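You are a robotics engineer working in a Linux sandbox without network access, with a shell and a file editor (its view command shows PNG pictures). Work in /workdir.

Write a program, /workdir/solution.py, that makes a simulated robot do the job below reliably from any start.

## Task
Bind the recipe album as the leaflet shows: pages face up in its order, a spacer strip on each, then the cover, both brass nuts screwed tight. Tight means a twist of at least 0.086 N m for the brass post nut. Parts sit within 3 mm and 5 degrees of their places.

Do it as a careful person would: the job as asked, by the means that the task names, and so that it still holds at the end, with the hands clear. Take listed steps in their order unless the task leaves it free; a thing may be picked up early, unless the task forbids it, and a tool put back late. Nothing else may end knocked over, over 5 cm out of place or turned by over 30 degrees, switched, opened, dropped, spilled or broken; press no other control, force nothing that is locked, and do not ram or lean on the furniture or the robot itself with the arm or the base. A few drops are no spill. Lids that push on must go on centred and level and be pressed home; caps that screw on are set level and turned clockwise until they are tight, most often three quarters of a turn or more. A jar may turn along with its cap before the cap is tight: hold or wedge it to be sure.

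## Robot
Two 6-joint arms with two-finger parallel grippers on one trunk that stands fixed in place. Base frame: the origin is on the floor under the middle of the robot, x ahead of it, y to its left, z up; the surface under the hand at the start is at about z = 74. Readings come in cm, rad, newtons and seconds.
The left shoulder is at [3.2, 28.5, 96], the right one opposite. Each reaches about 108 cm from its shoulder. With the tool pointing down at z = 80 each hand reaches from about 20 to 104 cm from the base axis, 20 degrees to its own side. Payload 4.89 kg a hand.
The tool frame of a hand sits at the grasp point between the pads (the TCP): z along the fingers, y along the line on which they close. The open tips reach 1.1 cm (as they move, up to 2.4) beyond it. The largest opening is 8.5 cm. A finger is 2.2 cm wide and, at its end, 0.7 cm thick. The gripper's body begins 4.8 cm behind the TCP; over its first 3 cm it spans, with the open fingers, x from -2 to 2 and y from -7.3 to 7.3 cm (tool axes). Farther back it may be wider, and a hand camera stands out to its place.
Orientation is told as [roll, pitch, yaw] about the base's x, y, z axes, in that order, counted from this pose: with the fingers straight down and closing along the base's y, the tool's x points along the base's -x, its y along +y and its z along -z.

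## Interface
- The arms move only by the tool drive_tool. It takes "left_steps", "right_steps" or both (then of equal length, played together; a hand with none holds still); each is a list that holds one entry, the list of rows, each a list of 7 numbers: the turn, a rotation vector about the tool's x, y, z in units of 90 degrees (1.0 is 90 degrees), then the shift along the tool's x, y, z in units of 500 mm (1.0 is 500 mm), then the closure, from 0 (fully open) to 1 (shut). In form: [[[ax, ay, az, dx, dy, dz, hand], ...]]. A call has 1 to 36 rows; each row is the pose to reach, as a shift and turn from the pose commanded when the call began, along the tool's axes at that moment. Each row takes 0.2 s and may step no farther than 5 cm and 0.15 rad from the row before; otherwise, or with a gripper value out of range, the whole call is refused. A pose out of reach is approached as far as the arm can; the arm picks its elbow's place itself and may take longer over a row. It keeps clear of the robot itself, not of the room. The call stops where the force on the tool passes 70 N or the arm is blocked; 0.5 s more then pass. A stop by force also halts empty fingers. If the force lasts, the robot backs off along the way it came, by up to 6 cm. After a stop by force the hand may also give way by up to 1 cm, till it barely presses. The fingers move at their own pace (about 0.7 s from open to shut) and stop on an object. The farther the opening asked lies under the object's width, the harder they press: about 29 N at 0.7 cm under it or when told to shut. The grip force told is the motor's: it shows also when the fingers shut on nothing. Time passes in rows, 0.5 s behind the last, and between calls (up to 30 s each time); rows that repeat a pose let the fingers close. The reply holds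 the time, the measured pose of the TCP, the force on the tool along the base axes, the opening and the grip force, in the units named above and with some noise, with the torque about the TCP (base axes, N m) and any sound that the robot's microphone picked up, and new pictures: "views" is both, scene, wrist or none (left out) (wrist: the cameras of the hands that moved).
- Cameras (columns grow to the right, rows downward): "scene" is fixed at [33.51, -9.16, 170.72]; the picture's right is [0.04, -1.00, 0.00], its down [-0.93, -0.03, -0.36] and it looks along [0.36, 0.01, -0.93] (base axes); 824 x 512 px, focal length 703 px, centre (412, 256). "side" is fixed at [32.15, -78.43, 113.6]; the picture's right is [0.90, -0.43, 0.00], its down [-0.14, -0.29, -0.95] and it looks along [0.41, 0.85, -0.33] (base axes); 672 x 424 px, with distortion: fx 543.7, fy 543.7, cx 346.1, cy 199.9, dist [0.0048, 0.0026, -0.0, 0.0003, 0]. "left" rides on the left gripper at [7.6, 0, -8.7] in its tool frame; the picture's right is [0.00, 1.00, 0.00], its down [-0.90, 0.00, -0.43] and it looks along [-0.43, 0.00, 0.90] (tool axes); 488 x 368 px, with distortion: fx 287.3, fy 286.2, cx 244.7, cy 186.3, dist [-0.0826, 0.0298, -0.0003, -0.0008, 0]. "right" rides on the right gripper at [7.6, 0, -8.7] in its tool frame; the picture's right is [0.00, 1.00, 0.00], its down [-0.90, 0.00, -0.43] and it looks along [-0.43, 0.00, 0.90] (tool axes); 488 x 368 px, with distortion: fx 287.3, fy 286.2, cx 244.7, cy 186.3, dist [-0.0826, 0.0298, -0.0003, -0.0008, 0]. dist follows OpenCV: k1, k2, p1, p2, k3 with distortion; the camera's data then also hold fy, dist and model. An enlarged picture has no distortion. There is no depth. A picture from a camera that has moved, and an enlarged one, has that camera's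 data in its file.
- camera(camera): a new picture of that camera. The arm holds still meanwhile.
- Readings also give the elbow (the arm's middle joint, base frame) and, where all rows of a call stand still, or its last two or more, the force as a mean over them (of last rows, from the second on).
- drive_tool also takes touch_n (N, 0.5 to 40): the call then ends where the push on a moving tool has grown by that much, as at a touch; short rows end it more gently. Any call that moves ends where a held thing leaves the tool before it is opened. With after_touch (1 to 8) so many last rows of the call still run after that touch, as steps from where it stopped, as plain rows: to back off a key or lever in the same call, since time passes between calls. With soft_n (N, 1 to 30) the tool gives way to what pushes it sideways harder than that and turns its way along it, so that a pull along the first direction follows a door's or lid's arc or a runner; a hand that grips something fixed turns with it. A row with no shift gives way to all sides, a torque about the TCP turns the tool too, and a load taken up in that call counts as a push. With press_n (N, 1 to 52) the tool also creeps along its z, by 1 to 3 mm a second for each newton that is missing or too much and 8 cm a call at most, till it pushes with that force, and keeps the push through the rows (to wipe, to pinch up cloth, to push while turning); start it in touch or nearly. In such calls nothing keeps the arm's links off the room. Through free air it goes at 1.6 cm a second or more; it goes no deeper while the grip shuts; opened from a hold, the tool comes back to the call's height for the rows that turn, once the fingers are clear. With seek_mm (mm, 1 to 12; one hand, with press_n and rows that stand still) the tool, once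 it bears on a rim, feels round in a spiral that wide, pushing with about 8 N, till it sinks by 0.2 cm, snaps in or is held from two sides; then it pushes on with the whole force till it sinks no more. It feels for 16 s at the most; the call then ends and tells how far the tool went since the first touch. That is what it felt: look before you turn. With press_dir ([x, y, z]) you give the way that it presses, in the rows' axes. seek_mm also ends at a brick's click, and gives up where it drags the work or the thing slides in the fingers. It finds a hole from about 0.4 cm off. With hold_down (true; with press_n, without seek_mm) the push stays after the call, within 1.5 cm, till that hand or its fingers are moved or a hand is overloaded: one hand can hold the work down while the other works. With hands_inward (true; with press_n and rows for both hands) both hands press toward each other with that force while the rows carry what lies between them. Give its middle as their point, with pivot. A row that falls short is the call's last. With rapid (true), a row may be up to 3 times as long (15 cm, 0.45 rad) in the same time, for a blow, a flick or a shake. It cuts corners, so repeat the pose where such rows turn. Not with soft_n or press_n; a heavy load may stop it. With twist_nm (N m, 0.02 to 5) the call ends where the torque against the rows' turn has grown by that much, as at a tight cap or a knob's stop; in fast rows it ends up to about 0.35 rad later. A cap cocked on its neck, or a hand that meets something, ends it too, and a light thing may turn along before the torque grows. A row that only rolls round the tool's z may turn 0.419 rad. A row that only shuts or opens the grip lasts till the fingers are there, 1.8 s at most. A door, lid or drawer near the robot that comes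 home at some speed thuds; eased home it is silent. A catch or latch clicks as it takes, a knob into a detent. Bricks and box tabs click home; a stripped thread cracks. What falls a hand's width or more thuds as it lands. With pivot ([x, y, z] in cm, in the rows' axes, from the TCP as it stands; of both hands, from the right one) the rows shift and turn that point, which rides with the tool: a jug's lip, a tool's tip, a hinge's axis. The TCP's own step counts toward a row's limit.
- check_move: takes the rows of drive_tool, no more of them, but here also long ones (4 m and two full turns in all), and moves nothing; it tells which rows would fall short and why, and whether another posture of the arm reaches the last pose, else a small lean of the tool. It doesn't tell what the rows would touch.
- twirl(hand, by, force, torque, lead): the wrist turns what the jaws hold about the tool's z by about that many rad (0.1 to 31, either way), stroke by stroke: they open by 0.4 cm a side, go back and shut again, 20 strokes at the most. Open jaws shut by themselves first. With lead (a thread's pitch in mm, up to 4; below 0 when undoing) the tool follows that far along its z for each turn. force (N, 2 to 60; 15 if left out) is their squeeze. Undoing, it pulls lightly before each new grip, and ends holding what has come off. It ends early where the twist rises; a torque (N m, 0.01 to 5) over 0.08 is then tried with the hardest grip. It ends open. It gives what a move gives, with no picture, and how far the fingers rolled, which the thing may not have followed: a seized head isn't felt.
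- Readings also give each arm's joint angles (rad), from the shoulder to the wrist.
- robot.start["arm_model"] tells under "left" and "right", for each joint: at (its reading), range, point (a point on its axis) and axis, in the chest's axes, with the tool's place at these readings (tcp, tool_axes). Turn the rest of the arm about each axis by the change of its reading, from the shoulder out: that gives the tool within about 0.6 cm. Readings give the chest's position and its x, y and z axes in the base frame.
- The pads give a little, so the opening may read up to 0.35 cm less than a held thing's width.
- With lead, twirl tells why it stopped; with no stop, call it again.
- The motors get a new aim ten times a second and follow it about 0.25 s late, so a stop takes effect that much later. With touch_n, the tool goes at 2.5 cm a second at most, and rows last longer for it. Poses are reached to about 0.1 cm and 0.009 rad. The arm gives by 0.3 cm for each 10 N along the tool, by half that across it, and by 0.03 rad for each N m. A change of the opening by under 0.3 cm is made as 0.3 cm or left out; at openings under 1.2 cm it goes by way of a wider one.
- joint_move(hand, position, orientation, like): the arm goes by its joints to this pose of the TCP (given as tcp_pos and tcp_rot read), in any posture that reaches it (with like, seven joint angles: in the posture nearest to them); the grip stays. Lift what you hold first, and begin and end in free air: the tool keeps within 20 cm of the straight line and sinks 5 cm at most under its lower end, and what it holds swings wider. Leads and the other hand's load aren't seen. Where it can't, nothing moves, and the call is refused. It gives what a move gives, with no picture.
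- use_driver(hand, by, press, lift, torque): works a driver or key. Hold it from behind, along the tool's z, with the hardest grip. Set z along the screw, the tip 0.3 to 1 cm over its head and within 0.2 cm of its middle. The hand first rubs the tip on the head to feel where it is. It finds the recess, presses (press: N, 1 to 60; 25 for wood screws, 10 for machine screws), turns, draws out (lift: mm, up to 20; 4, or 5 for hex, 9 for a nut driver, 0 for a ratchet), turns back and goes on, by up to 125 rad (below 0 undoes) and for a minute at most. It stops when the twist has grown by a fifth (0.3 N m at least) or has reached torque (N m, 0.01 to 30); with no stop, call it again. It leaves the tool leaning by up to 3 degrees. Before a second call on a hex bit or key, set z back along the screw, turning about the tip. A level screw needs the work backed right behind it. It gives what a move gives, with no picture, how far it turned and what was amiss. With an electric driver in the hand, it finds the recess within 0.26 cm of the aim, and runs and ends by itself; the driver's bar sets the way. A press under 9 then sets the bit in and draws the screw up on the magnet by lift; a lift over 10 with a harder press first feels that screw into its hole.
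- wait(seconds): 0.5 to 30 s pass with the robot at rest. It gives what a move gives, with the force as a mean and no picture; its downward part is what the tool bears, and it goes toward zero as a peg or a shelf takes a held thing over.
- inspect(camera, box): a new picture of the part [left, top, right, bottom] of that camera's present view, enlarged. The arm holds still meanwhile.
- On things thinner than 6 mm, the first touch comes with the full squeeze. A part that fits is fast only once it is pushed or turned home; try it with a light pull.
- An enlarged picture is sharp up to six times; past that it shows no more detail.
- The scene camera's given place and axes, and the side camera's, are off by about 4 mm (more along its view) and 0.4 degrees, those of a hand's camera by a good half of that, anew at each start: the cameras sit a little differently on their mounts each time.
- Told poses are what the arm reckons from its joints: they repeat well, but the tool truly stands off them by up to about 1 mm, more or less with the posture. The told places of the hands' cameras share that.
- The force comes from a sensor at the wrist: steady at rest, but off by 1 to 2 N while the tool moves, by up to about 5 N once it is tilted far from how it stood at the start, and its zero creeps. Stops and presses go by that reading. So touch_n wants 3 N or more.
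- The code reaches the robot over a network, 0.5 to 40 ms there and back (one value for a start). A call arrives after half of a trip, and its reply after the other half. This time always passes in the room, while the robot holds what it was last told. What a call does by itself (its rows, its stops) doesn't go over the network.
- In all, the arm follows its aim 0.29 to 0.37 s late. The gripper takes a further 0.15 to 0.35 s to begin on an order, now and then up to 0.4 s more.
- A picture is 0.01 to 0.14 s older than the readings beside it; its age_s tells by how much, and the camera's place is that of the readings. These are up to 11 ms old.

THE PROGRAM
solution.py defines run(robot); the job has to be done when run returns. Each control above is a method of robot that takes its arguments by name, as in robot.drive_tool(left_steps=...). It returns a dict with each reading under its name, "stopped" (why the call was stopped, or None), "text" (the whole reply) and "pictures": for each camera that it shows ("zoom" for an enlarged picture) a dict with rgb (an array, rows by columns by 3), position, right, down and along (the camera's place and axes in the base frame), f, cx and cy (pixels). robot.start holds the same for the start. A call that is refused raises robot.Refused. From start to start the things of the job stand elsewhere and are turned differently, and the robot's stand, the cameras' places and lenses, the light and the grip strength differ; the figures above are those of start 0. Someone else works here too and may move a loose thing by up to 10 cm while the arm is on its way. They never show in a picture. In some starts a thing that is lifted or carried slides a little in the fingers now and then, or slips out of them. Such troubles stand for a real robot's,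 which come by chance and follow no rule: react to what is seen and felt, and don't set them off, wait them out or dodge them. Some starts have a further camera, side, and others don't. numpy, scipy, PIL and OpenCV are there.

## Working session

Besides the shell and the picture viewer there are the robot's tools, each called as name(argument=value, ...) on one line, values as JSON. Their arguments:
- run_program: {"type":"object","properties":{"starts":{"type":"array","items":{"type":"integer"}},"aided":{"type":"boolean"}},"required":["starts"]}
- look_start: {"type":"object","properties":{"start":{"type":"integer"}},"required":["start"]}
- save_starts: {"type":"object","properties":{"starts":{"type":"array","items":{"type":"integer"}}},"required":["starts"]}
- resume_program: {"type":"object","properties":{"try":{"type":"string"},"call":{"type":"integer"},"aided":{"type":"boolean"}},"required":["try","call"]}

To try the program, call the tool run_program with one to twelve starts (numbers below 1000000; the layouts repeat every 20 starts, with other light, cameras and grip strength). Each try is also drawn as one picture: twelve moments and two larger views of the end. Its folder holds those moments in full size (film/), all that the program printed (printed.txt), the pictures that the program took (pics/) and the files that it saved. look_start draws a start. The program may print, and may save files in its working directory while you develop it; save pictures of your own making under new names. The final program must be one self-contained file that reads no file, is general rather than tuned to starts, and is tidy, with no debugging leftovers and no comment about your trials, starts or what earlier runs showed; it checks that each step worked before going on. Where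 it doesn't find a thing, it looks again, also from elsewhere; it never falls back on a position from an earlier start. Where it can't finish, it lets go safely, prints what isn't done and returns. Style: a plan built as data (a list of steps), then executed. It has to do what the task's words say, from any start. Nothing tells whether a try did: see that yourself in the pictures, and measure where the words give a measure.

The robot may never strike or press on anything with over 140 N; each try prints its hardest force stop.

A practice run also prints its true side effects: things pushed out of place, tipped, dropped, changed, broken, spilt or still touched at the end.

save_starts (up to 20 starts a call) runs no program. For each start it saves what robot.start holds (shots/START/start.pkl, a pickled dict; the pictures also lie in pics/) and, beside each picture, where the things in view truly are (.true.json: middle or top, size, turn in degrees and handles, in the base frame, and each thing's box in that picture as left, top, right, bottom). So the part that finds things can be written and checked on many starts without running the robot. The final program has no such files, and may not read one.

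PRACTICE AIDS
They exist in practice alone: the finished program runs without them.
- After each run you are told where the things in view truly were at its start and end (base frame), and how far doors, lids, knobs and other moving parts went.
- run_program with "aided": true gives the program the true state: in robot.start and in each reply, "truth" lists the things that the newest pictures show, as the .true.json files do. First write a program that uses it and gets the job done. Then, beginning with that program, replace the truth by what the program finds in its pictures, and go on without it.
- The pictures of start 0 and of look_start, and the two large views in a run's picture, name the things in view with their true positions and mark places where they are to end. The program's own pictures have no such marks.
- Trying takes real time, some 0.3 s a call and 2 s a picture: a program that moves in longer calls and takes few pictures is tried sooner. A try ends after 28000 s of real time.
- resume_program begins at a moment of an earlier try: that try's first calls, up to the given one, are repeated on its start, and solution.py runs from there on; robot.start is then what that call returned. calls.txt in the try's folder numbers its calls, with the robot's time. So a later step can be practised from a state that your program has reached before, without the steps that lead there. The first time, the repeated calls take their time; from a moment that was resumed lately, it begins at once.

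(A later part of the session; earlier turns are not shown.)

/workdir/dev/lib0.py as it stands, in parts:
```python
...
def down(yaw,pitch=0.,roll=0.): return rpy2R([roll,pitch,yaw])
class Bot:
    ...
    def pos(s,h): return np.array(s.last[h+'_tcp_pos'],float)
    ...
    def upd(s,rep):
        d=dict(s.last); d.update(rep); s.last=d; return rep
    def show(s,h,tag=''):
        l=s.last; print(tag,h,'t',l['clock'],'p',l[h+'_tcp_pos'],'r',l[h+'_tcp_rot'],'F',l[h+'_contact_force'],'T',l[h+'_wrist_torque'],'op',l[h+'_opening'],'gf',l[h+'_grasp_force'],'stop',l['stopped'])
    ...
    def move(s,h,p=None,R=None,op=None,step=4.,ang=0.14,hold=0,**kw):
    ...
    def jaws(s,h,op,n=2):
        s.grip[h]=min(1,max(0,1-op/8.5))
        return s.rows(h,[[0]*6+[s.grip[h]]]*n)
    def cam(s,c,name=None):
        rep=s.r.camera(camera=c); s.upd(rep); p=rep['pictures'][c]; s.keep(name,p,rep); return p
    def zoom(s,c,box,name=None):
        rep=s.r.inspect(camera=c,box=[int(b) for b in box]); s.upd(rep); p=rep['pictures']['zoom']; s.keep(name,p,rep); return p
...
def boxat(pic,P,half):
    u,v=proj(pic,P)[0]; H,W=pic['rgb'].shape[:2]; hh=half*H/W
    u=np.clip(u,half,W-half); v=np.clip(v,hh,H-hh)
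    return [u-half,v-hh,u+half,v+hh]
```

```bash
cd /workdir; ls runs/002_start4 runs/002_start4/*/; cat runs/002_start4/calls.txt | cut -c1-200; cat > dev/sheet.py <<'E'
import sys,pickle,numpy as np,cv2
def sheet(ims,out,cols=3,W=488,H=368,names=None):
    o=[]
    for i,im in enumerate(ims):
        s=min(W/im.shape[1],H/im.shape[0]); r=cv2.resize(im,None,fx=s,fy=s,interpolation=cv2.INTER_AREA if s<1 else cv2.INTER_CUBIC)
        c=np.zeros((H,W,3),np.uint8); c[:min(H,r.shape[0]),:min(W,r.shape[1])]=r[:H,:W]
        if names: cv2.putText(c,str(names[i]),(4,16),0,0.5,(255,0,255),1)
        o.append(c)
    while len(o)%cols: o.append(np.zeros((H,W,3),np.uint8))
    cv2.imwrite(out,np.vstack([np.hstack(o[i:i+cols]) for i in range(0,len(o),cols)])[:,:,::-1])
if __name__=='__main__':
    d=sys.argv[1]; names=sys.argv[3:]
    sheet([pickle.load(open(f'{d}/{n}.pkl','rb'))['pic']['rgb'] for n in names],sys.argv[2],names=names)
E
python3 dev/sheet.py runs/002_start4 dev/a1.png leaf cradle_side cradle_scene c1 c1z c2 c2z c2n c3z; python3 dev/sheet.py runs/002_start4 dev/a2.png c4 c4z c5 c5n s5 sc5
```

```text
runs/002_start4:
c1.pkl
c1z.pkl
c2.pkl
c2n.pkl
c2z.pkl
c3.pkl
c3z.pkl
c4.pkl
c4z.pkl
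c5.pkl
c5n.pkl
calls.txt
cradle_scene.pkl
cradle_side.pkl
film
film.png
leaf.pkl
pics
printed.txt
s5.pkl
sc5.pkl
solution.py

runs/002_start4/film/:
00_0s.png
01_0s.png
02_8s.png
03_8s.png
04_8s.png
05_14s.png
06_14s.png
07_14s.png
08_14s.png
09_14s.png
10_14s.png
11_14s.png

runs/002_start4/pics/:
000_left.json
000_left.png
000_right.json
000_right.png
000_scene.json
000_scene.png
000_side.json
000_side.png
001_zoom.json
001_zoom.png
002_zoom.json
002_zoom.png
003_zoom.json
003_zoom.png
006_right.json
006_right.png
007_zoom.json
007_zoom.png
010_right.json
010_right.png
011_zoom.json
011_zoom.png
012_zoom.json
012_zoom.png
014_right.json
014_right.png
015_zoom.json
015_zoom.png
017_right.json
017_right.png
018_zoom.json
018_zoom.png
021_right.json
021_right.png
022_zoom.json
022_zoom.png
023_side.json
023_side.png
024_scene.json
024_scene.png
1 0.1 s inspect
2 0.1 s inspect
3 0.1 s inspect
4 1.2 s drive_tool
5 4.3 s drive_tool
6 4.4 s camera
7 4.4 s inspect
8 7.5 s drive_tool
9 7.5 s camera
10 7.6 s inspect
11 7.6 s inspect
12 9.5 s drive_tool
13 9.5 s camera
14 9.6 s inspect
15 11.6 s drive_tool
16 11.6 s camera
17 11.6 s inspect
18 14.1 s drive_tool
19 14.2 s camera
20 14.2 s inspect
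21 14.2 s camera
22 14.2 s camera
```

View /workdir/dev/a1.png

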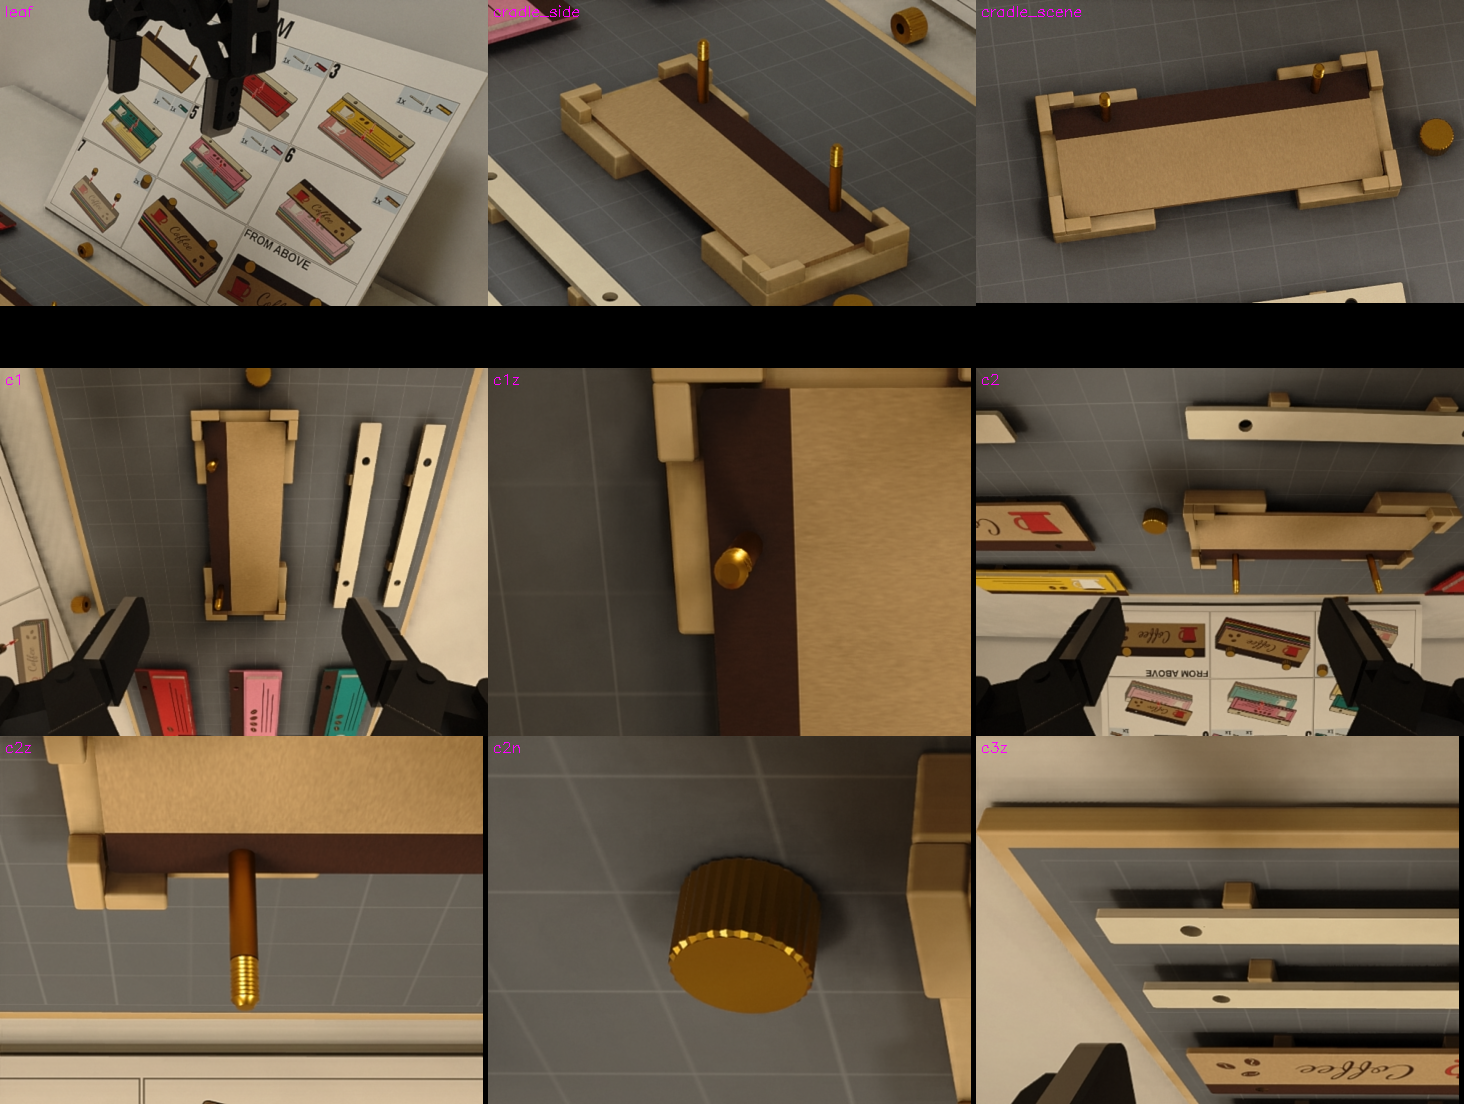

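View /workdir/dev/a2.png

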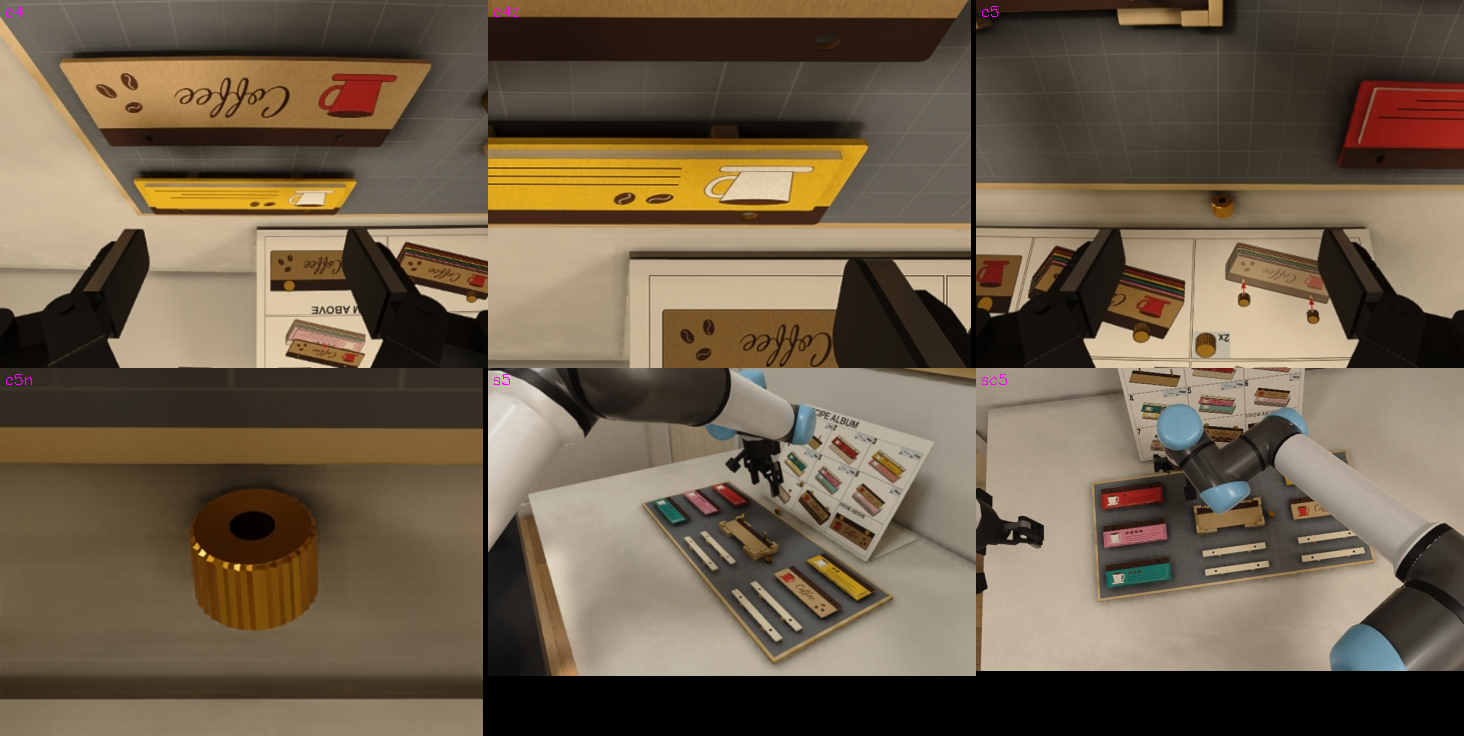

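```bash
cd /workdir; cat > dev/e2.py <<'E'
def run(robot):
    b=Bot(robot)
    B=np.array([63,1,0.])
    b.move('left',[55,45,105],down(0))
    h='right'
    def shot(name,P,half):
        p=b.cam(h,name)
        for i,q in enumerate(P): b.zoom(h,boxat(p,q,half),f'{name}z{i}')
    # strip views
    S=B+[-7.5,0,76.2]
    for k,yaw in enumerate([0,np.pi/2,-np.pi/2]):
        b.move(h,S+[0,0,8],down(yaw),hold=2); b.show(h)
        shot(f's{k}',[S+[0,-5,0],S+[0,5,0],B+[3,-5,78.5],B+[3,5,78.5]],41)
    b.move(h,B+[9.7,-23,84],down(-np.pi/2),hold=2); shot('y',[B+[11.7,-18,76],B+[11.7,-28,76]],70)
    b.move(h,B+[0.5,-23,84],down(-np.pi/2),hold=2); shot('cv',[B+[2.5,-18,76],B+[2.5,-28,76]],70)
    # finger geometry
    b.move(h,[40,-20,85],down(0),hold=2)
    for op in [8.5,6.5,5.4,3.0,1.6,0.0]:
        b.jaws(h,op); b.show(h,f'jaws {op}')
        b.cam(h,f'f{op}')
        b.move(h,[40,-20,78],down(0),hold=1)
        b.move(h,[40,-20,74.5],down(0),step=0.15,touch_n=4); b.show(h,'touch'); print(b.last['text'][:300])
        b.upd(robot.wait(seconds=0.5)); b.show(h,'wait')
        b.zoom('side',boxat(robot.start['pictures']['side'],[40,-20,80],90),f'fs{op}')
        b.move(h,[40,-20,85],down(0),hold=1); b.show(h,'up')
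E
cat dev/lib0.py dev/e2.py > solution.py
```

```text
(no output)
```

run_program(starts=[4], aided=true)

```text
start 4: the program ran to its end; ended at 77 s after 70 calls; force stops 0; side effects: none; picture: runs/003_start4/film.png
truly, at the start (base frame, cm): red recipe page middle [72.7, 24.0, 76.1], turned -90.0 degrees; spacer strip middle [55.5, 1.0, 76.0], turned -90.0 degrees; yellow recipe page middle [72.7, -22.0, 76.1], turned -90.0 degrees; spacer strip middle [51.0, 1.0, 76.0], turned -90.0 degrees; teal recipe page middle [53.3, 24.0, 76.1], turned -90.0 degrees; spacer strip middle [55.5, -22.0, 76.0], turned -90.0 degrees; pink recipe page middle [63.0, 24.0, 76.1], turned -90.0 degrees; spacer strip middle [51.0, -22.0, 76.0], turned -90.0 degrees; album title cover middle [63.5, -22.0, 76.0], turned -90.0 degrees; brass post nut middle [63.1, -9.4, 75.6], turned 180.0 degrees; brass post nut middle [79.7, 9.2, 74.8], turned 93.0 degrees; album back cover middle [64.0, 1.0, 77.9], turned -90.0 degrees; grey project board middle [63.0, 1.0, 75.5], turned -90.0 degrees; album leaflet middle [92.2, 0.3, 87.3], turned -90.0 degrees
truly, at the end (base frame, cm): red recipe page middle [72.7, 24.0, 76.1], turned -90.0 degrees; spacer strip middle [55.5, 1.0, 76.0], turned -90.0 degrees; yellow recipe page middle [72.7, -22.0, 76.1], turned -90.0 degrees; spacer strip middle [51.0, 1.0, 76.0], turned -90.0 degrees; teal recipe page middle [53.3, 24.0, 76.1], turned -90.0 degrees; spacer strip middle [55.5, -22.0, 76.0], turned -90.0 degrees; pink recipe page middle [63.0, 24.0, 76.1], turned -90.0 degrees; spacer strip middle [51.0, -22.0, 76.0], turned -90.0 degrees; album title cover middle [63.5, -22.0, 76.0], turned -90.0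 degrees; brass post nut middle [63.1, -9.4, 75.6], turned 180.0 degrees; brass post nut middle [79.7, 9.2, 74.8], turned 93.0 degrees; grey project board middle [63.0, 1.0, 75.5], turned -90.0 degrees; album back cover middle [64.0, 1.0, 77.9], turned -90.0 degrees
cp_rot: [0.0, 0.0, 0.0]
left_contact_force: [0.5, -0.2, -0.7]
left_wrist_torque: [0.02, 0.06, 0.0]
left_opening: 8.52
left_grasp_force: 0.0
left_joint angles: [-0.337, -0.021, 0.0, 1.831, 1.81, 1.571, -0.339]
left_elbow: [5.41, 41.11, 138.52]
righ
wait right t 57.9 p [40.03, -20.04, 76.35] r [-0.002, 0.0, -0.002] F [-0.2, 0.2, 0.5] T [-0.02, -0.02, 0.02] op 3.03 gf 0.0 stop None
up right t 59.5 p [40.01, -20.03, 85.02] r [-0.002, 0.0, -0.002] F [0.0, 0.2, -0.4] T [-0.03, 0.0, 0.0] op 3.03 gf 0.1 stop None
jaws 1.6 right t 61.0 p [40.01, -20.02, 85.02] r [-0.002, 0.0, -0.002] F [-0.2, 0.1, -0.3] T [-0.01, -0.04, 0.0] op 1.65 gf 0.0 stop None
touch right t 65.4 p [39.94, -19.96, 76.43] r [0.003, -0.002, -0.002] F [-0.3, 0.3, 1.0] T [-0.02, 0.01, 0.01] op 1.65 gf 0.1 stop stopped in row 13 (right hand): the force on the tool changed by as much as was asked; the commanded pose now lies on the row's line, as far along as the tool got
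clock: 65.4
left_tcp_pos: [54.99, 45.01, 104.99]
left_tcp_rot: [0.0, 0.0, 0.0]
left_contact_force: [0.1, 0.2, -0.6]
left_wrist_torque: [-0.03, 0.01, -0.01]
left_opening: 8.52
left_grasp_force: 0.1
left_joint angles: [-0.337, -0.021, 0.0, 1.831, 1.81, 1.571, -0.339]
left_elbow: [5.41, 41.11, 138.52]

wait right t 66.5 p [39.97, -19.96, 76.43] r [0.003, -0.002, -0.002] F [0.4, 0.5, 0.5] T [-0.05, 0.05, 0.01] op 1.65 gf 0.1 stop None
up right t 68.0 p [40.07, -19.93, 84.99] r [-0.003, 0.003, -0.002] F [0.4, 0.1, -0.2] T [-0.03, 0.05, -0.02] op 1.65 gf 0.1 stop None
jaws 0.0 right t 69.5 p [40.07, -19.93, 84.99] r [-0.003, 0.003, -0.002] F [-0.1, 0.3, -0.4] T [-0.07, -0.02, -0.03] op 0.0 gf 25.1 stop None
touch right t 74.1 p [40.03, -20.03, 76.4] r [0.002, 0.0, 0.005] F [0.5, 0.3, 0.9] T [-0.02, 0.04, 0.02] op 0.0 gf 25.3 stop stopped in row 14 (right hand): the force on the tool changed by as much as was asked; the commanded pose now lies on the row's line, as far along as the tool got
clock: 74.1
left_tcp_pos: [55.0, 45.0, 104.99]
left_tcp_rot: [0.0, 0.0, 0.0]
left_contact_force: [0.1, 0.0, -0.7]
left_wrist_torque: [-0.01, 0.02, -0.01]
left_opening: 8.52
left_grasp_force: 0.0
left_joint angles: [-0.337, -0.021, 0.0, 1.831, 1.81, 1.571, -0.339]
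left_elbow: [5.41, 41.11, 138.52]
ri
wait right t 75.1 p [40.03, -20.03, 76.4] r [0.002, 0.0, 0.005] F [0.2, 0.2, 0.3] T [-0.03, 0.02, 0.02] op 0.0 gf 25.0 stop None
up right t 76.6 p [39.97, -20.0, 84.99] r [0.002, 0.0, -0.004] F [0.2, 0.2, -0.8] T [-0.02, 0.04, 0.0] op 0.0 gf 25.7 stop None
```

```bash
cd /workdir; grep -E " right t " runs/003_start4/printed.txt | cut -c1-170; python3 dev/sheet.py runs/003_start4 dev/a1.png s0 s0z0 s0z2 s1 s1z0 s1z3 y yz0 cvz0; python3 dev/sheet.py runs/003_start4 dev/a2.png f8.5 f5.4 f1.6 f0.0 fs8.5 fs5.4 fs3.0 fs1.6 fs0.0
```

```text
 right t 4.2 p [55.56, 1.0, 84.19] r [0.0, 0.0, 0.001] F [-0.1, -0.2, 0.1] T [0.03, -0.01, -0.01] op 8.52 gf 0.1 stop None
 right t 7.9 p [55.51, 0.97, 84.2] r [0.002, -0.002, 1.569] F [0.0, -0.3, 0.5] T [0.04, 0.02, 0.01] op 8.52 gf 0.1 stop None
 right t 13.8 p [55.5, 0.99, 84.19] r [0.0, -0.002, -1.571] F [0.0, 0.1, 0.1] T [-0.01, -0.01, 0.01] op 8.52 gf 0.0 stop None
jaws 8.5 right t 23.1 p [40.0, -20.0, 84.93] r [0.002, -0.005, -0.004] F [0.9, 0.2, 0.1] T [-0.02, 0.13, 0.01] op 8.52 gf 0.0 stop None
touch right t 29.6 p [39.98, -20.0, 75.1] r [0.0, 0.003, 0.0] F [0.0, 0.0, 0.8] T [0.01, -0.04, -0.01] op 8.52 gf 0.0 stop stopped in row 23 (right hand): the force on th
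wait right t 30.6 p [39.98, -19.99, 75.11] r [-0.002, 0.003, 0.0] F [-0.1, -0.1, 0.6] T [0.01, -0.04, 0.0] op 8.52 gf 0.7 stop None
up right t 32.1 p [39.96, -20.04, 84.99] r [0.0, -0.001, 0.0] F [-0.1, 0.3, -0.4] T [-0.06, -0.02, -0.02] op 8.52 gf 0.0 stop None
jaws 6.5 right t 33.6 p [39.96, -20.04, 84.99] r [0.0, -0.001, 0.0] F [-0.1, 0.3, -0.2] T [-0.06, -0.02, -0.02] op 6.51 gf 0.0 stop None
touch right t 39.1 p [40.09, -20.02, 75.76] r [0.0, -0.001, 0.0] F [0.3, 0.3, 1.1] T [-0.02, 0.01, -0.01] op 6.51 gf 0.4 stop stopped in row 18 (right hand): the force on
wait right t 40.1 p [40.08, -20.02, 75.76] r [0.0, -0.001, 0.0] F [-0.3, 0.2, 0.6] T [-0.02, -0.05, 0.0] op 6.51 gf 0.3 stop None
up right t 41.6 p [39.99, -20.02, 85.03] r [0.0, -0.001, 0.0] F [0.0, 0.0, -0.1] T [-0.01, -0.01, 0.0] op 6.51 gf 0.2 stop None
jaws 5.4 right t 43.1 p [39.98, -20.02, 85.03] r [0.0, -0.001, 0.0] F [0.0, -0.2, -0.2] T [0.02, -0.01, 0.0] op 5.43 gf 0.1 stop None
touch right t 48.1 p [39.97, -19.99, 76.04] r [0.0, -0.001, 0.0] F [0.2, 0.1, 0.7] T [-0.01, 0.01, 0.0] op 5.43 gf 0.5 stop stopped in row 16 (right hand): the force on t
wait right t 49.2 p [39.97, -19.99, 76.04] r [0.0, -0.001, 0.0] F [0.3, 0.4, 0.5] T [-0.05, 0.04, 0.0] op 5.43 gf 0.0 stop None
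up right t 50.7 p [40.03, -19.99, 84.96] r [0.002, 0.002, 0.0] F [-0.1, 0.1, -0.4] T [-0.01, -0.01, -0.01] op 5.43 gf 0.1 stop None
jaws 3.0 right t 52.2 p [40.03, -19.98, 84.96] r [0.002, 0.002, 0.0] F [0.0, 0.0, -0.3] T [0.02, -0.01, -0.01] op 3.03 gf 0.2 stop None
touch right t 56.9 p [40.03, -20.04, 76.35] r [-0.002, 0.0, -0.002] F [0.2, 0.4, 0.5] T [-0.03, 0.0, 0.0] op 3.03 gf 0.1 stop stopped in row 14 (right hand): the force on
wait right t 57.9 p [40.03, -20.04, 76.35] r [-0.002, 0.0, -0.002] F [-0.2, 0.2, 0.5] T [-0.02, -0.02, 0.02] op 3.03 gf 0.0 stop None
up right t 59.5 p [40.01, -20.03, 85.02] r [-0.002, 0.0, -0.002] F [0.0, 0.2, -0.4] T [-0.03, 0.0, 0.0] op 3.03 gf 0.1 stop None
jaws 1.6 right t 61.0 p [40.01, -20.02, 85.02] r [-0.002, 0.0, -0.002] F [-0.2, 0.1, -0.3] T [-0.01, -0.04, 0.0] op 1.65 gf 0.0 stop None
touch right t 65.4 p [39.94, -19.96, 76.43] r [0.003, -0.002, -0.002] F [-0.3, 0.3, 1.0] T [-0.02, 0.01, 0.01] op 1.65 gf 0.1 stop stopped in row 13 (right hand): the for
wait right t 66.5 p [39.97, -19.96, 76.43] r [0.003, -0.002, -0.002] F [0.4, 0.5, 0.5] T [-0.05, 0.05, 0.01] op 1.65 gf 0.1 stop None
up right t 68.0 p [40.07, -19.93, 84.99] r [-0.003, 0.003, -0.002] F [0.4, 0.1, -0.2] T [-0.03, 0.05, -0.02] op 1.65 gf 0.1 stop None
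jaws 0.0 right t 69.5 p [40.07, -19.93, 84.99] r [-0.003, 0.003, -0.002] F [-0.1, 0.3, -0.4] T [-0.07, -0.02, -0.03] op 0.0 gf 25.1 stop None
touch right t 74.1 p [40.03, -20.03, 76.4] r [0.002, 0.0, 0.005] F [0.5, 0.3, 0.9] T [-0.02, 0.04, 0.02] op 0.0 gf 25.3 stop stopped in row 14 (right hand): the force on 
wait right t 75.1 p [40.03, -20.03, 76.4] r [0.002, 0.0, 0.005] F [0.2, 0.2, 0.3] T [-0.03, 0.02, 0.02] op 0.0 gf 25.0 stop None
up right t 76.6 p [39.97, -20.0, 84.99] r [0.002, 0.0, -0.004] F [0.2, 0.2, -0.8] T [-0.02, 0.04, 0.0] op 0.0 gf 25.7 stop None
```

View /workdir/dev/a1.png

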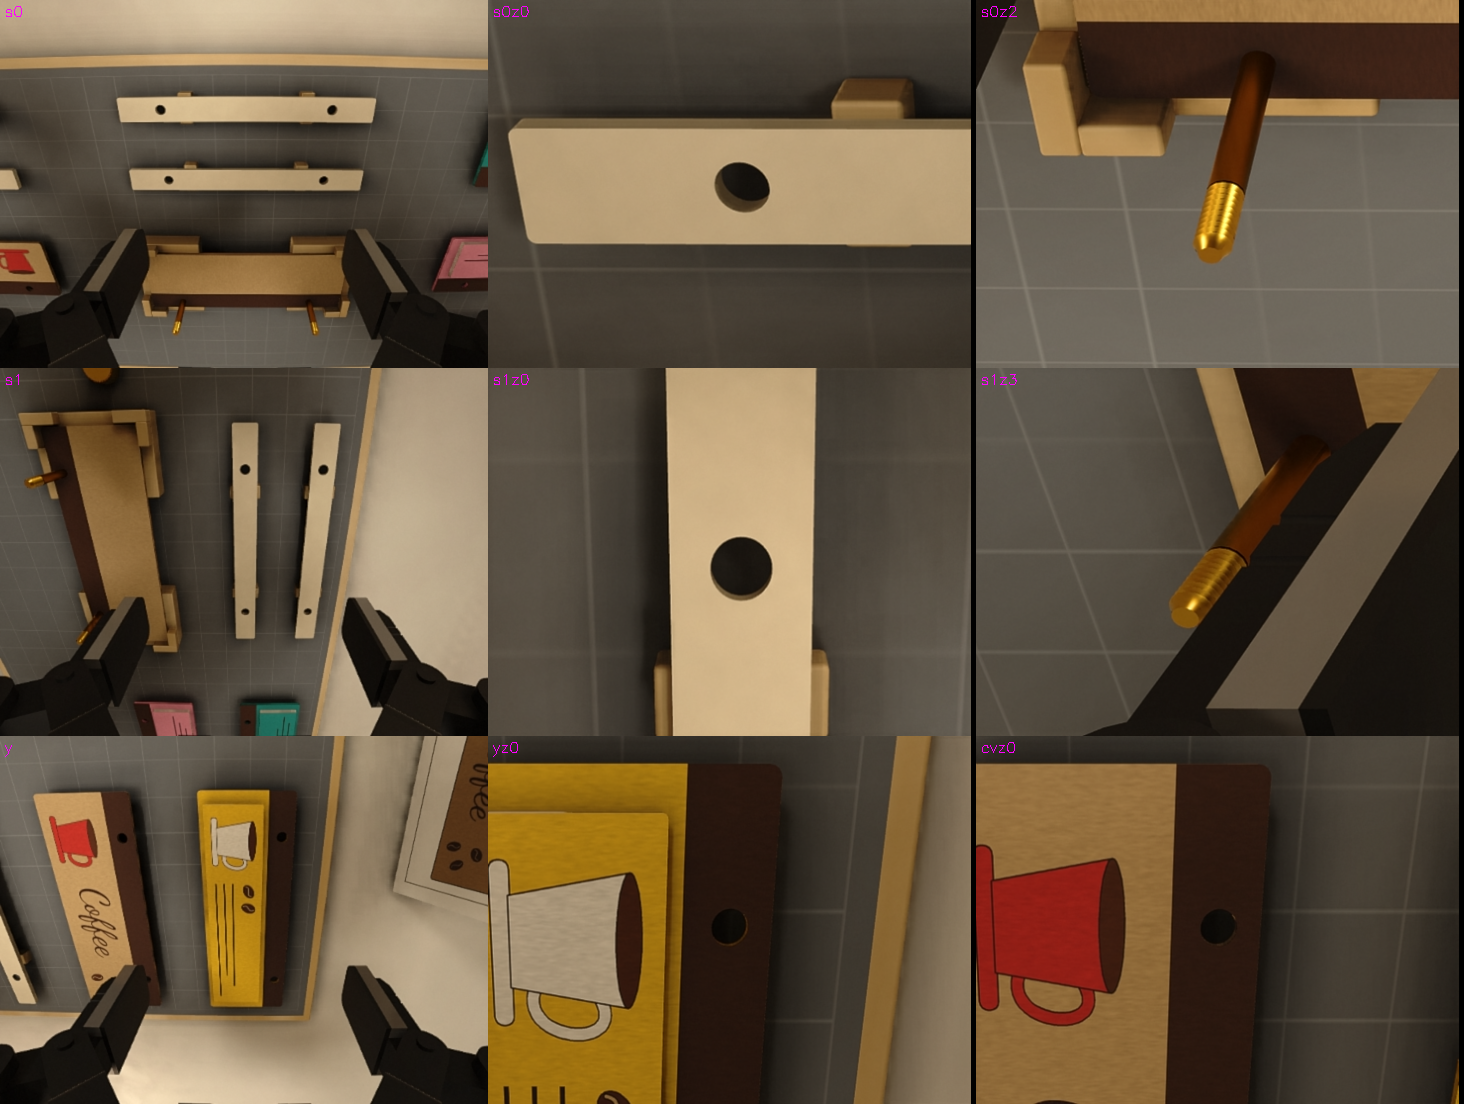

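View /workdir/dev/a2.png

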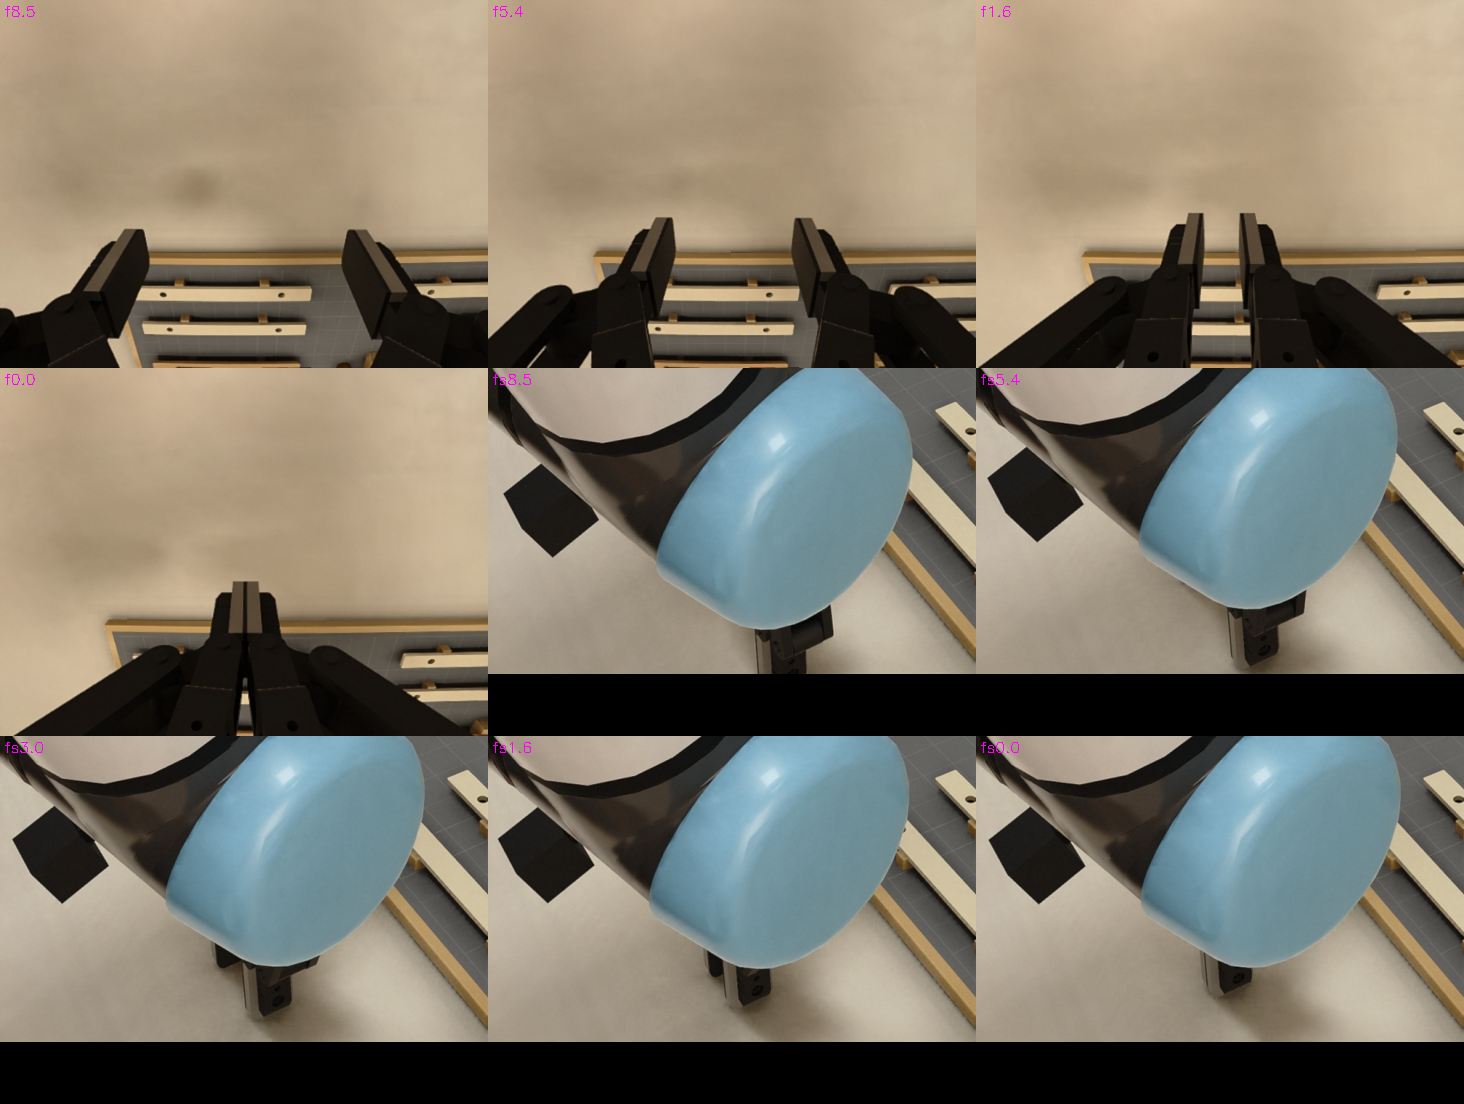

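```bash
cd /workdir; cat > dev/e3.py <<'E'
def reach(op): return float(np.interp(op,[0,1.6,3,5.4,6.5,8.5],[2.41,2.42,2.35,2.04,1.76,1.1]))
def run(robot):
    b=Bot(robot)
    T=robot.start['truth']
    def get(n,T): return [t for t in T if n in t['name']]
    A=np.array(get('back',T)[0]['centre'])
    def settle(h,p,R,n=4):
        b.move(h,p,R)
        for i in range(n):
            e=b.pos(h)-p; w=Rot.from_matrix(b.R(h)@R.T).as_rotvec()
            print('   settle',i,np.round(e,2),np.round(w,3))
            if np.abs(e).max()<0.025 and np.abs(w).max()<0.004: break
            b.move(h,p,R)
    def truth(n):
        rep=robot.camera(camera='side')
        for t in rep['truth']:
            if np.hypot(*(np.array(t['centre'])-A)[:2])<7 and 'board' not in t['name']: print('    T',t['name'],t['centre'],t['yaw'],t['tilt'],t['foot_top_z'])
    strips=get('spacer',T)
    seq=[]
    for c,s in zip(['red','yellow','teal','pink'],strips): seq+= [get(c,T)[0],s]
    seq.append(get('title',T)[0])
    top=76.5
    park={'left':[50,A[1]+38,95],'right':[50,A[1]-38,95]}
    for h in park: b.move(h,park[h],down(0))
    for k,t in enumerate(seq):
        c=np.array(t['centre']); w=t['size'][1]
        h='left' if c[1]>A[1]+5 else 'right'
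        R=down(np.pi/2 if h=='right' else -np.pi/2)
        under=0.2
        zg=75.9-under+reach(w)
        print('====',t['name'],h)
        b.move(h,[c[0],c[1],84],R,op=w+1.2)
        settle(h,np.array([c[0],c[1],zg]),R)
        b.jaws(h,w-0.8); b.show(h,'grip')
        b.move(h,[c[0],c[1],zg+4.6],R,step=2); b.show(h,'lift')
        x=A[0]+(2.0 if w<2 else 0)
        settle(h,np.array([x,A[1],zg+4.0]),R)
        b.cam(h,f'held{k}')
        b.move(h,[x,A[1],zg+top-75.9-0.1],R,step=0.2,touch_n=4); b.show(h,'down'); print('  bottom at',b.pos(h)[2]-zg+75.9,'top',top)
        b.upd(robot.wait(seconds=0.5)); b.show(h,'wait')
        b.jaws(h,w+0.8); b.show(h,'open')
        b.move(h,[x,A[1],84],R,step=2)
        b.cam(h,f'after{k}')
        truth(t['name'])
        top+=0.3 if w<2 else 0.2
        b.move(h,park[h],R)
    h='right'; R=down(np.pi/2)
    c=np.array(get('nut',T)[0]['centre'])
    zg=75.1+0.25+2.42
    b.move(h,[c[0],c[1],84],R,op=2.8)
    settle(h,np.array([c[0],c[1],zg]),R)
    b.jaws(h,0.8); b.show(h,'grip')
    b.move(h,[c[0],c[1],zg+5],R,step=2)
    settle(h,np.array([A[0]+2,A[1]-5,zg+4.8]),R)
    b.cam(h,'nutheld')
    b.move(h,[A[0]+2,A[1]-5,zg+3.5],R,step=0.1,touch_n=4); b.show(h,'down'); print('  bottom at',b.pos(h)[2]-zg+75.1)
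    truth('')
    for i in range(5):
        rep=b.upd(robot.twirl(hand=h,by=6.28,force=15,torque=0.12,lead=1.0)); b.show(h,'twirl'); print([l for l in rep['text'].split('\n') if not l.startswith(('left','right_','chest'))], [k for k in rep if not k.startswith(('left','right'))])
        truth('')
    b.move(h,b.pos(h)+[0,0,8]); b.cam(h,'end')
E
cat dev/lib0.py dev/e3.py > solution.py
```

```text
(no output)
```

run_program(starts=[1], aided=true)

```text
start 1: the program ran to its end; ended at 372 s after 211 calls; force stops 0; side effects: none; picture: runs/004_start1/film.png
truly, at the start (base frame, cm): red recipe page middle [72.7, 29.0, 76.1], turned -90.0 degrees; spacer strip middle [55.5, 6.0, 76.0], turned -90.0 degrees; yellow recipe page middle [72.7, -17.0, 76.1], turned -90.0 degrees; spacer strip middle [51.0, 6.0, 76.0], turned -90.0 degrees; teal recipe page middle [53.3, 29.0, 76.1], turned -90.0 degrees; spacer strip middle [55.5, -17.0, 76.0], turned -90.0 degrees; pink recipe page middle [63.0, 29.0, 76.1], turned -90.0 degrees; spacer strip middle [51.0, -17.0, 76.0], turned -90.0 degrees; album title cover middle [63.5, -17.0, 76.0], turned -90.0 degrees; brass post nut middle [71.1, -6.7, 75.6], turned -76.0 degrees; brass post nut middle [63.8, -5.1, 75.6], turned 149.0 degrees; album back cover middle [64.0, 6.0, 77.9], turned -90.0 degrees; grey project board middle [63.0, 6.0, 75.5], turned -90.0 degrees
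truly, at the end (base frame, cm): red recipe page middle [64.0, 6.0, 76.8], turned -91.0 degrees; yellow recipe page middle [64.0, 6.0, 77.3], turned -90.0 degrees; teal recipe page middle [64.0, 6.0, 77.8], turned -90.0 degrees; pink recipe page middle [64.0, 6.0, 78.3], turned -91.0 degrees; album title cover middle [64.1, 6.0, 78.7], turned -91.0 degrees; brass post nut middle [66.0, 1.0, 79.4], turned -75.0 degrees; brass post nut middle [63.8, -5.1, 75.6], turned 149.0 degrees; album back cover middle [64.0, 6.0, 77.9], turned -90.0 degrees; grey project board middle [63.0, 6.0, 75.5], turned -90.0 degrees; album leaflet middle [90.1, -4.1, 87.3], turned -89.0 degrees
 0 [76.7, 77.0]
    T yellow recipe page [64.1, 6.0, 77.3] -90.0 0 [77.0, 77.5]
    T spacer strip [66.1, 5.9, 77.4] -90.0 0 [77.2, 77.5]
    T teal recipe page [64.1, 6.0, 77.8] -90.0 0 [77.5, 78.0]
    T spacer strip [66.1, 5.9, 77.9] -90.0 0 [77.7, 78.0]
    T pink recipe page [64.1, 5.9, 78.3] -90.0 0 [78.0, 78.5]
    T spacer strip [66.1, 5.9, 78.4] -90.0 0 [78.2, 78.5]
    T album title cover [64.1, 6.0, 78.7] -90.0 0 [78.5, 78.8]
    T brass post nut [66.1, 0.9, 79.6] -75.0 0 [79.0, 80.1]
    T album back cover [64.1, 6.0, 77.9] -90.0 0 [76.3, 79.6]
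twirl right t 343.1 p [65.92, 0.95, 81.69] r [-0.01, -0.012, -1.566] F [-0.4, 0.1, 0.3] T [-0.02, -0.05, 0.01] op 2.47 gf 0.1 stop None
['clock: 343.1', 'fingers rolled: 6.283', 'strokes: 3'] ['stopped', 'text', 'clock', 'chest position', 'chest axes', 'fingers rolled', 'strokes', 'truth', 'pictures']
    T red recipe page [64.0, 5.9, 76.8] -91.0 0 [76.5, 77.0]
    T spacer strip [66.0, 5.9, 76.9] -91.0 0 [76.7, 77.0]
    T yellow recipe page [64.0, 6.0, 77.3] -90.0 0 [77.0, 77.5]
    T spacer strip [66.0, 5.9, 77.4] -91.0 0 [77.2, 77.5]
    T teal recipe page [64.0, 6.0, 77.8] -90.0 0 [77.5, 78.0]
    T spacer strip [66.0, 5.9, 77.9] -91.0 0 [77.7, 78.0]
    T pink recipe page [64.0, 5.9, 78.3] -91.0 0 [78.0, 78.5]
    T spacer strip [66.0, 5.9, 78.4] -91.0 0 [78.2, 78.5]
    T album title cover [64.0, 5.9, 78.7] -91.0 0 [78.5, 78.8]
    T brass post nut [66.0, 0.9, 79.5] -75.0 0 [78.9, 80.0]
    T album back cover [64.0, 5.9, 77.9] -91.0 0 [76.3, 79.6]
twirl right t 370.7 p [65.94, 1.05, 81.68] r [-0.01, -0.014, -1.567] F [-0.5, -0.1, 0.6] T [0.03, -0.04, 0.0] op 2.47 gf 0.1 stop None
['clock: 370.7', 'fingers rolled: 6.283', 'strokes: 3'] ['stopped', 'text', 'clock', 'chest position', 'chest axes', 'fingers rolled', 'strokes', 'truth', 'pictures']
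    T red recipe page [64.0, 6.0, 76.8] -91.0 0 [76.5, 77.0]
    T spacer strip [66.0, 6.0, 76.9] -91.0 0 [76.7, 77.0]
    T yellow recipe page [64.0, 6.0, 77.3] -90.0 0 [77.0, 77.5]
    T spacer strip [66.1, 6.0, 77.4] -91.0 0 [77.2, 77.5]
    T teal recipe page [64.0, 6.0, 77.8] -90.0 0 [77.5, 78.0]
    T spacer strip [66.0, 6.0, 77.9] -91.0 0 [77.7, 78.0]
    T pink recipe page [64.0, 6.0, 78.3] -91.0 0 [78.0, 78.5]
    T spacer strip [66.0, 5.9, 78.4] -91.0 0 [78.2, 78.5]
    T album title cover [64.1, 6.0, 78.7] -91.0 0 [78.5, 78.8]
    T brass post nut [66.0, 1.0, 79.4] -75.0 0 [78.9, 80.0]
    T album back cover [64.0, 6.0, 77.9] -90.0 0 [76.3, 79.6]
```

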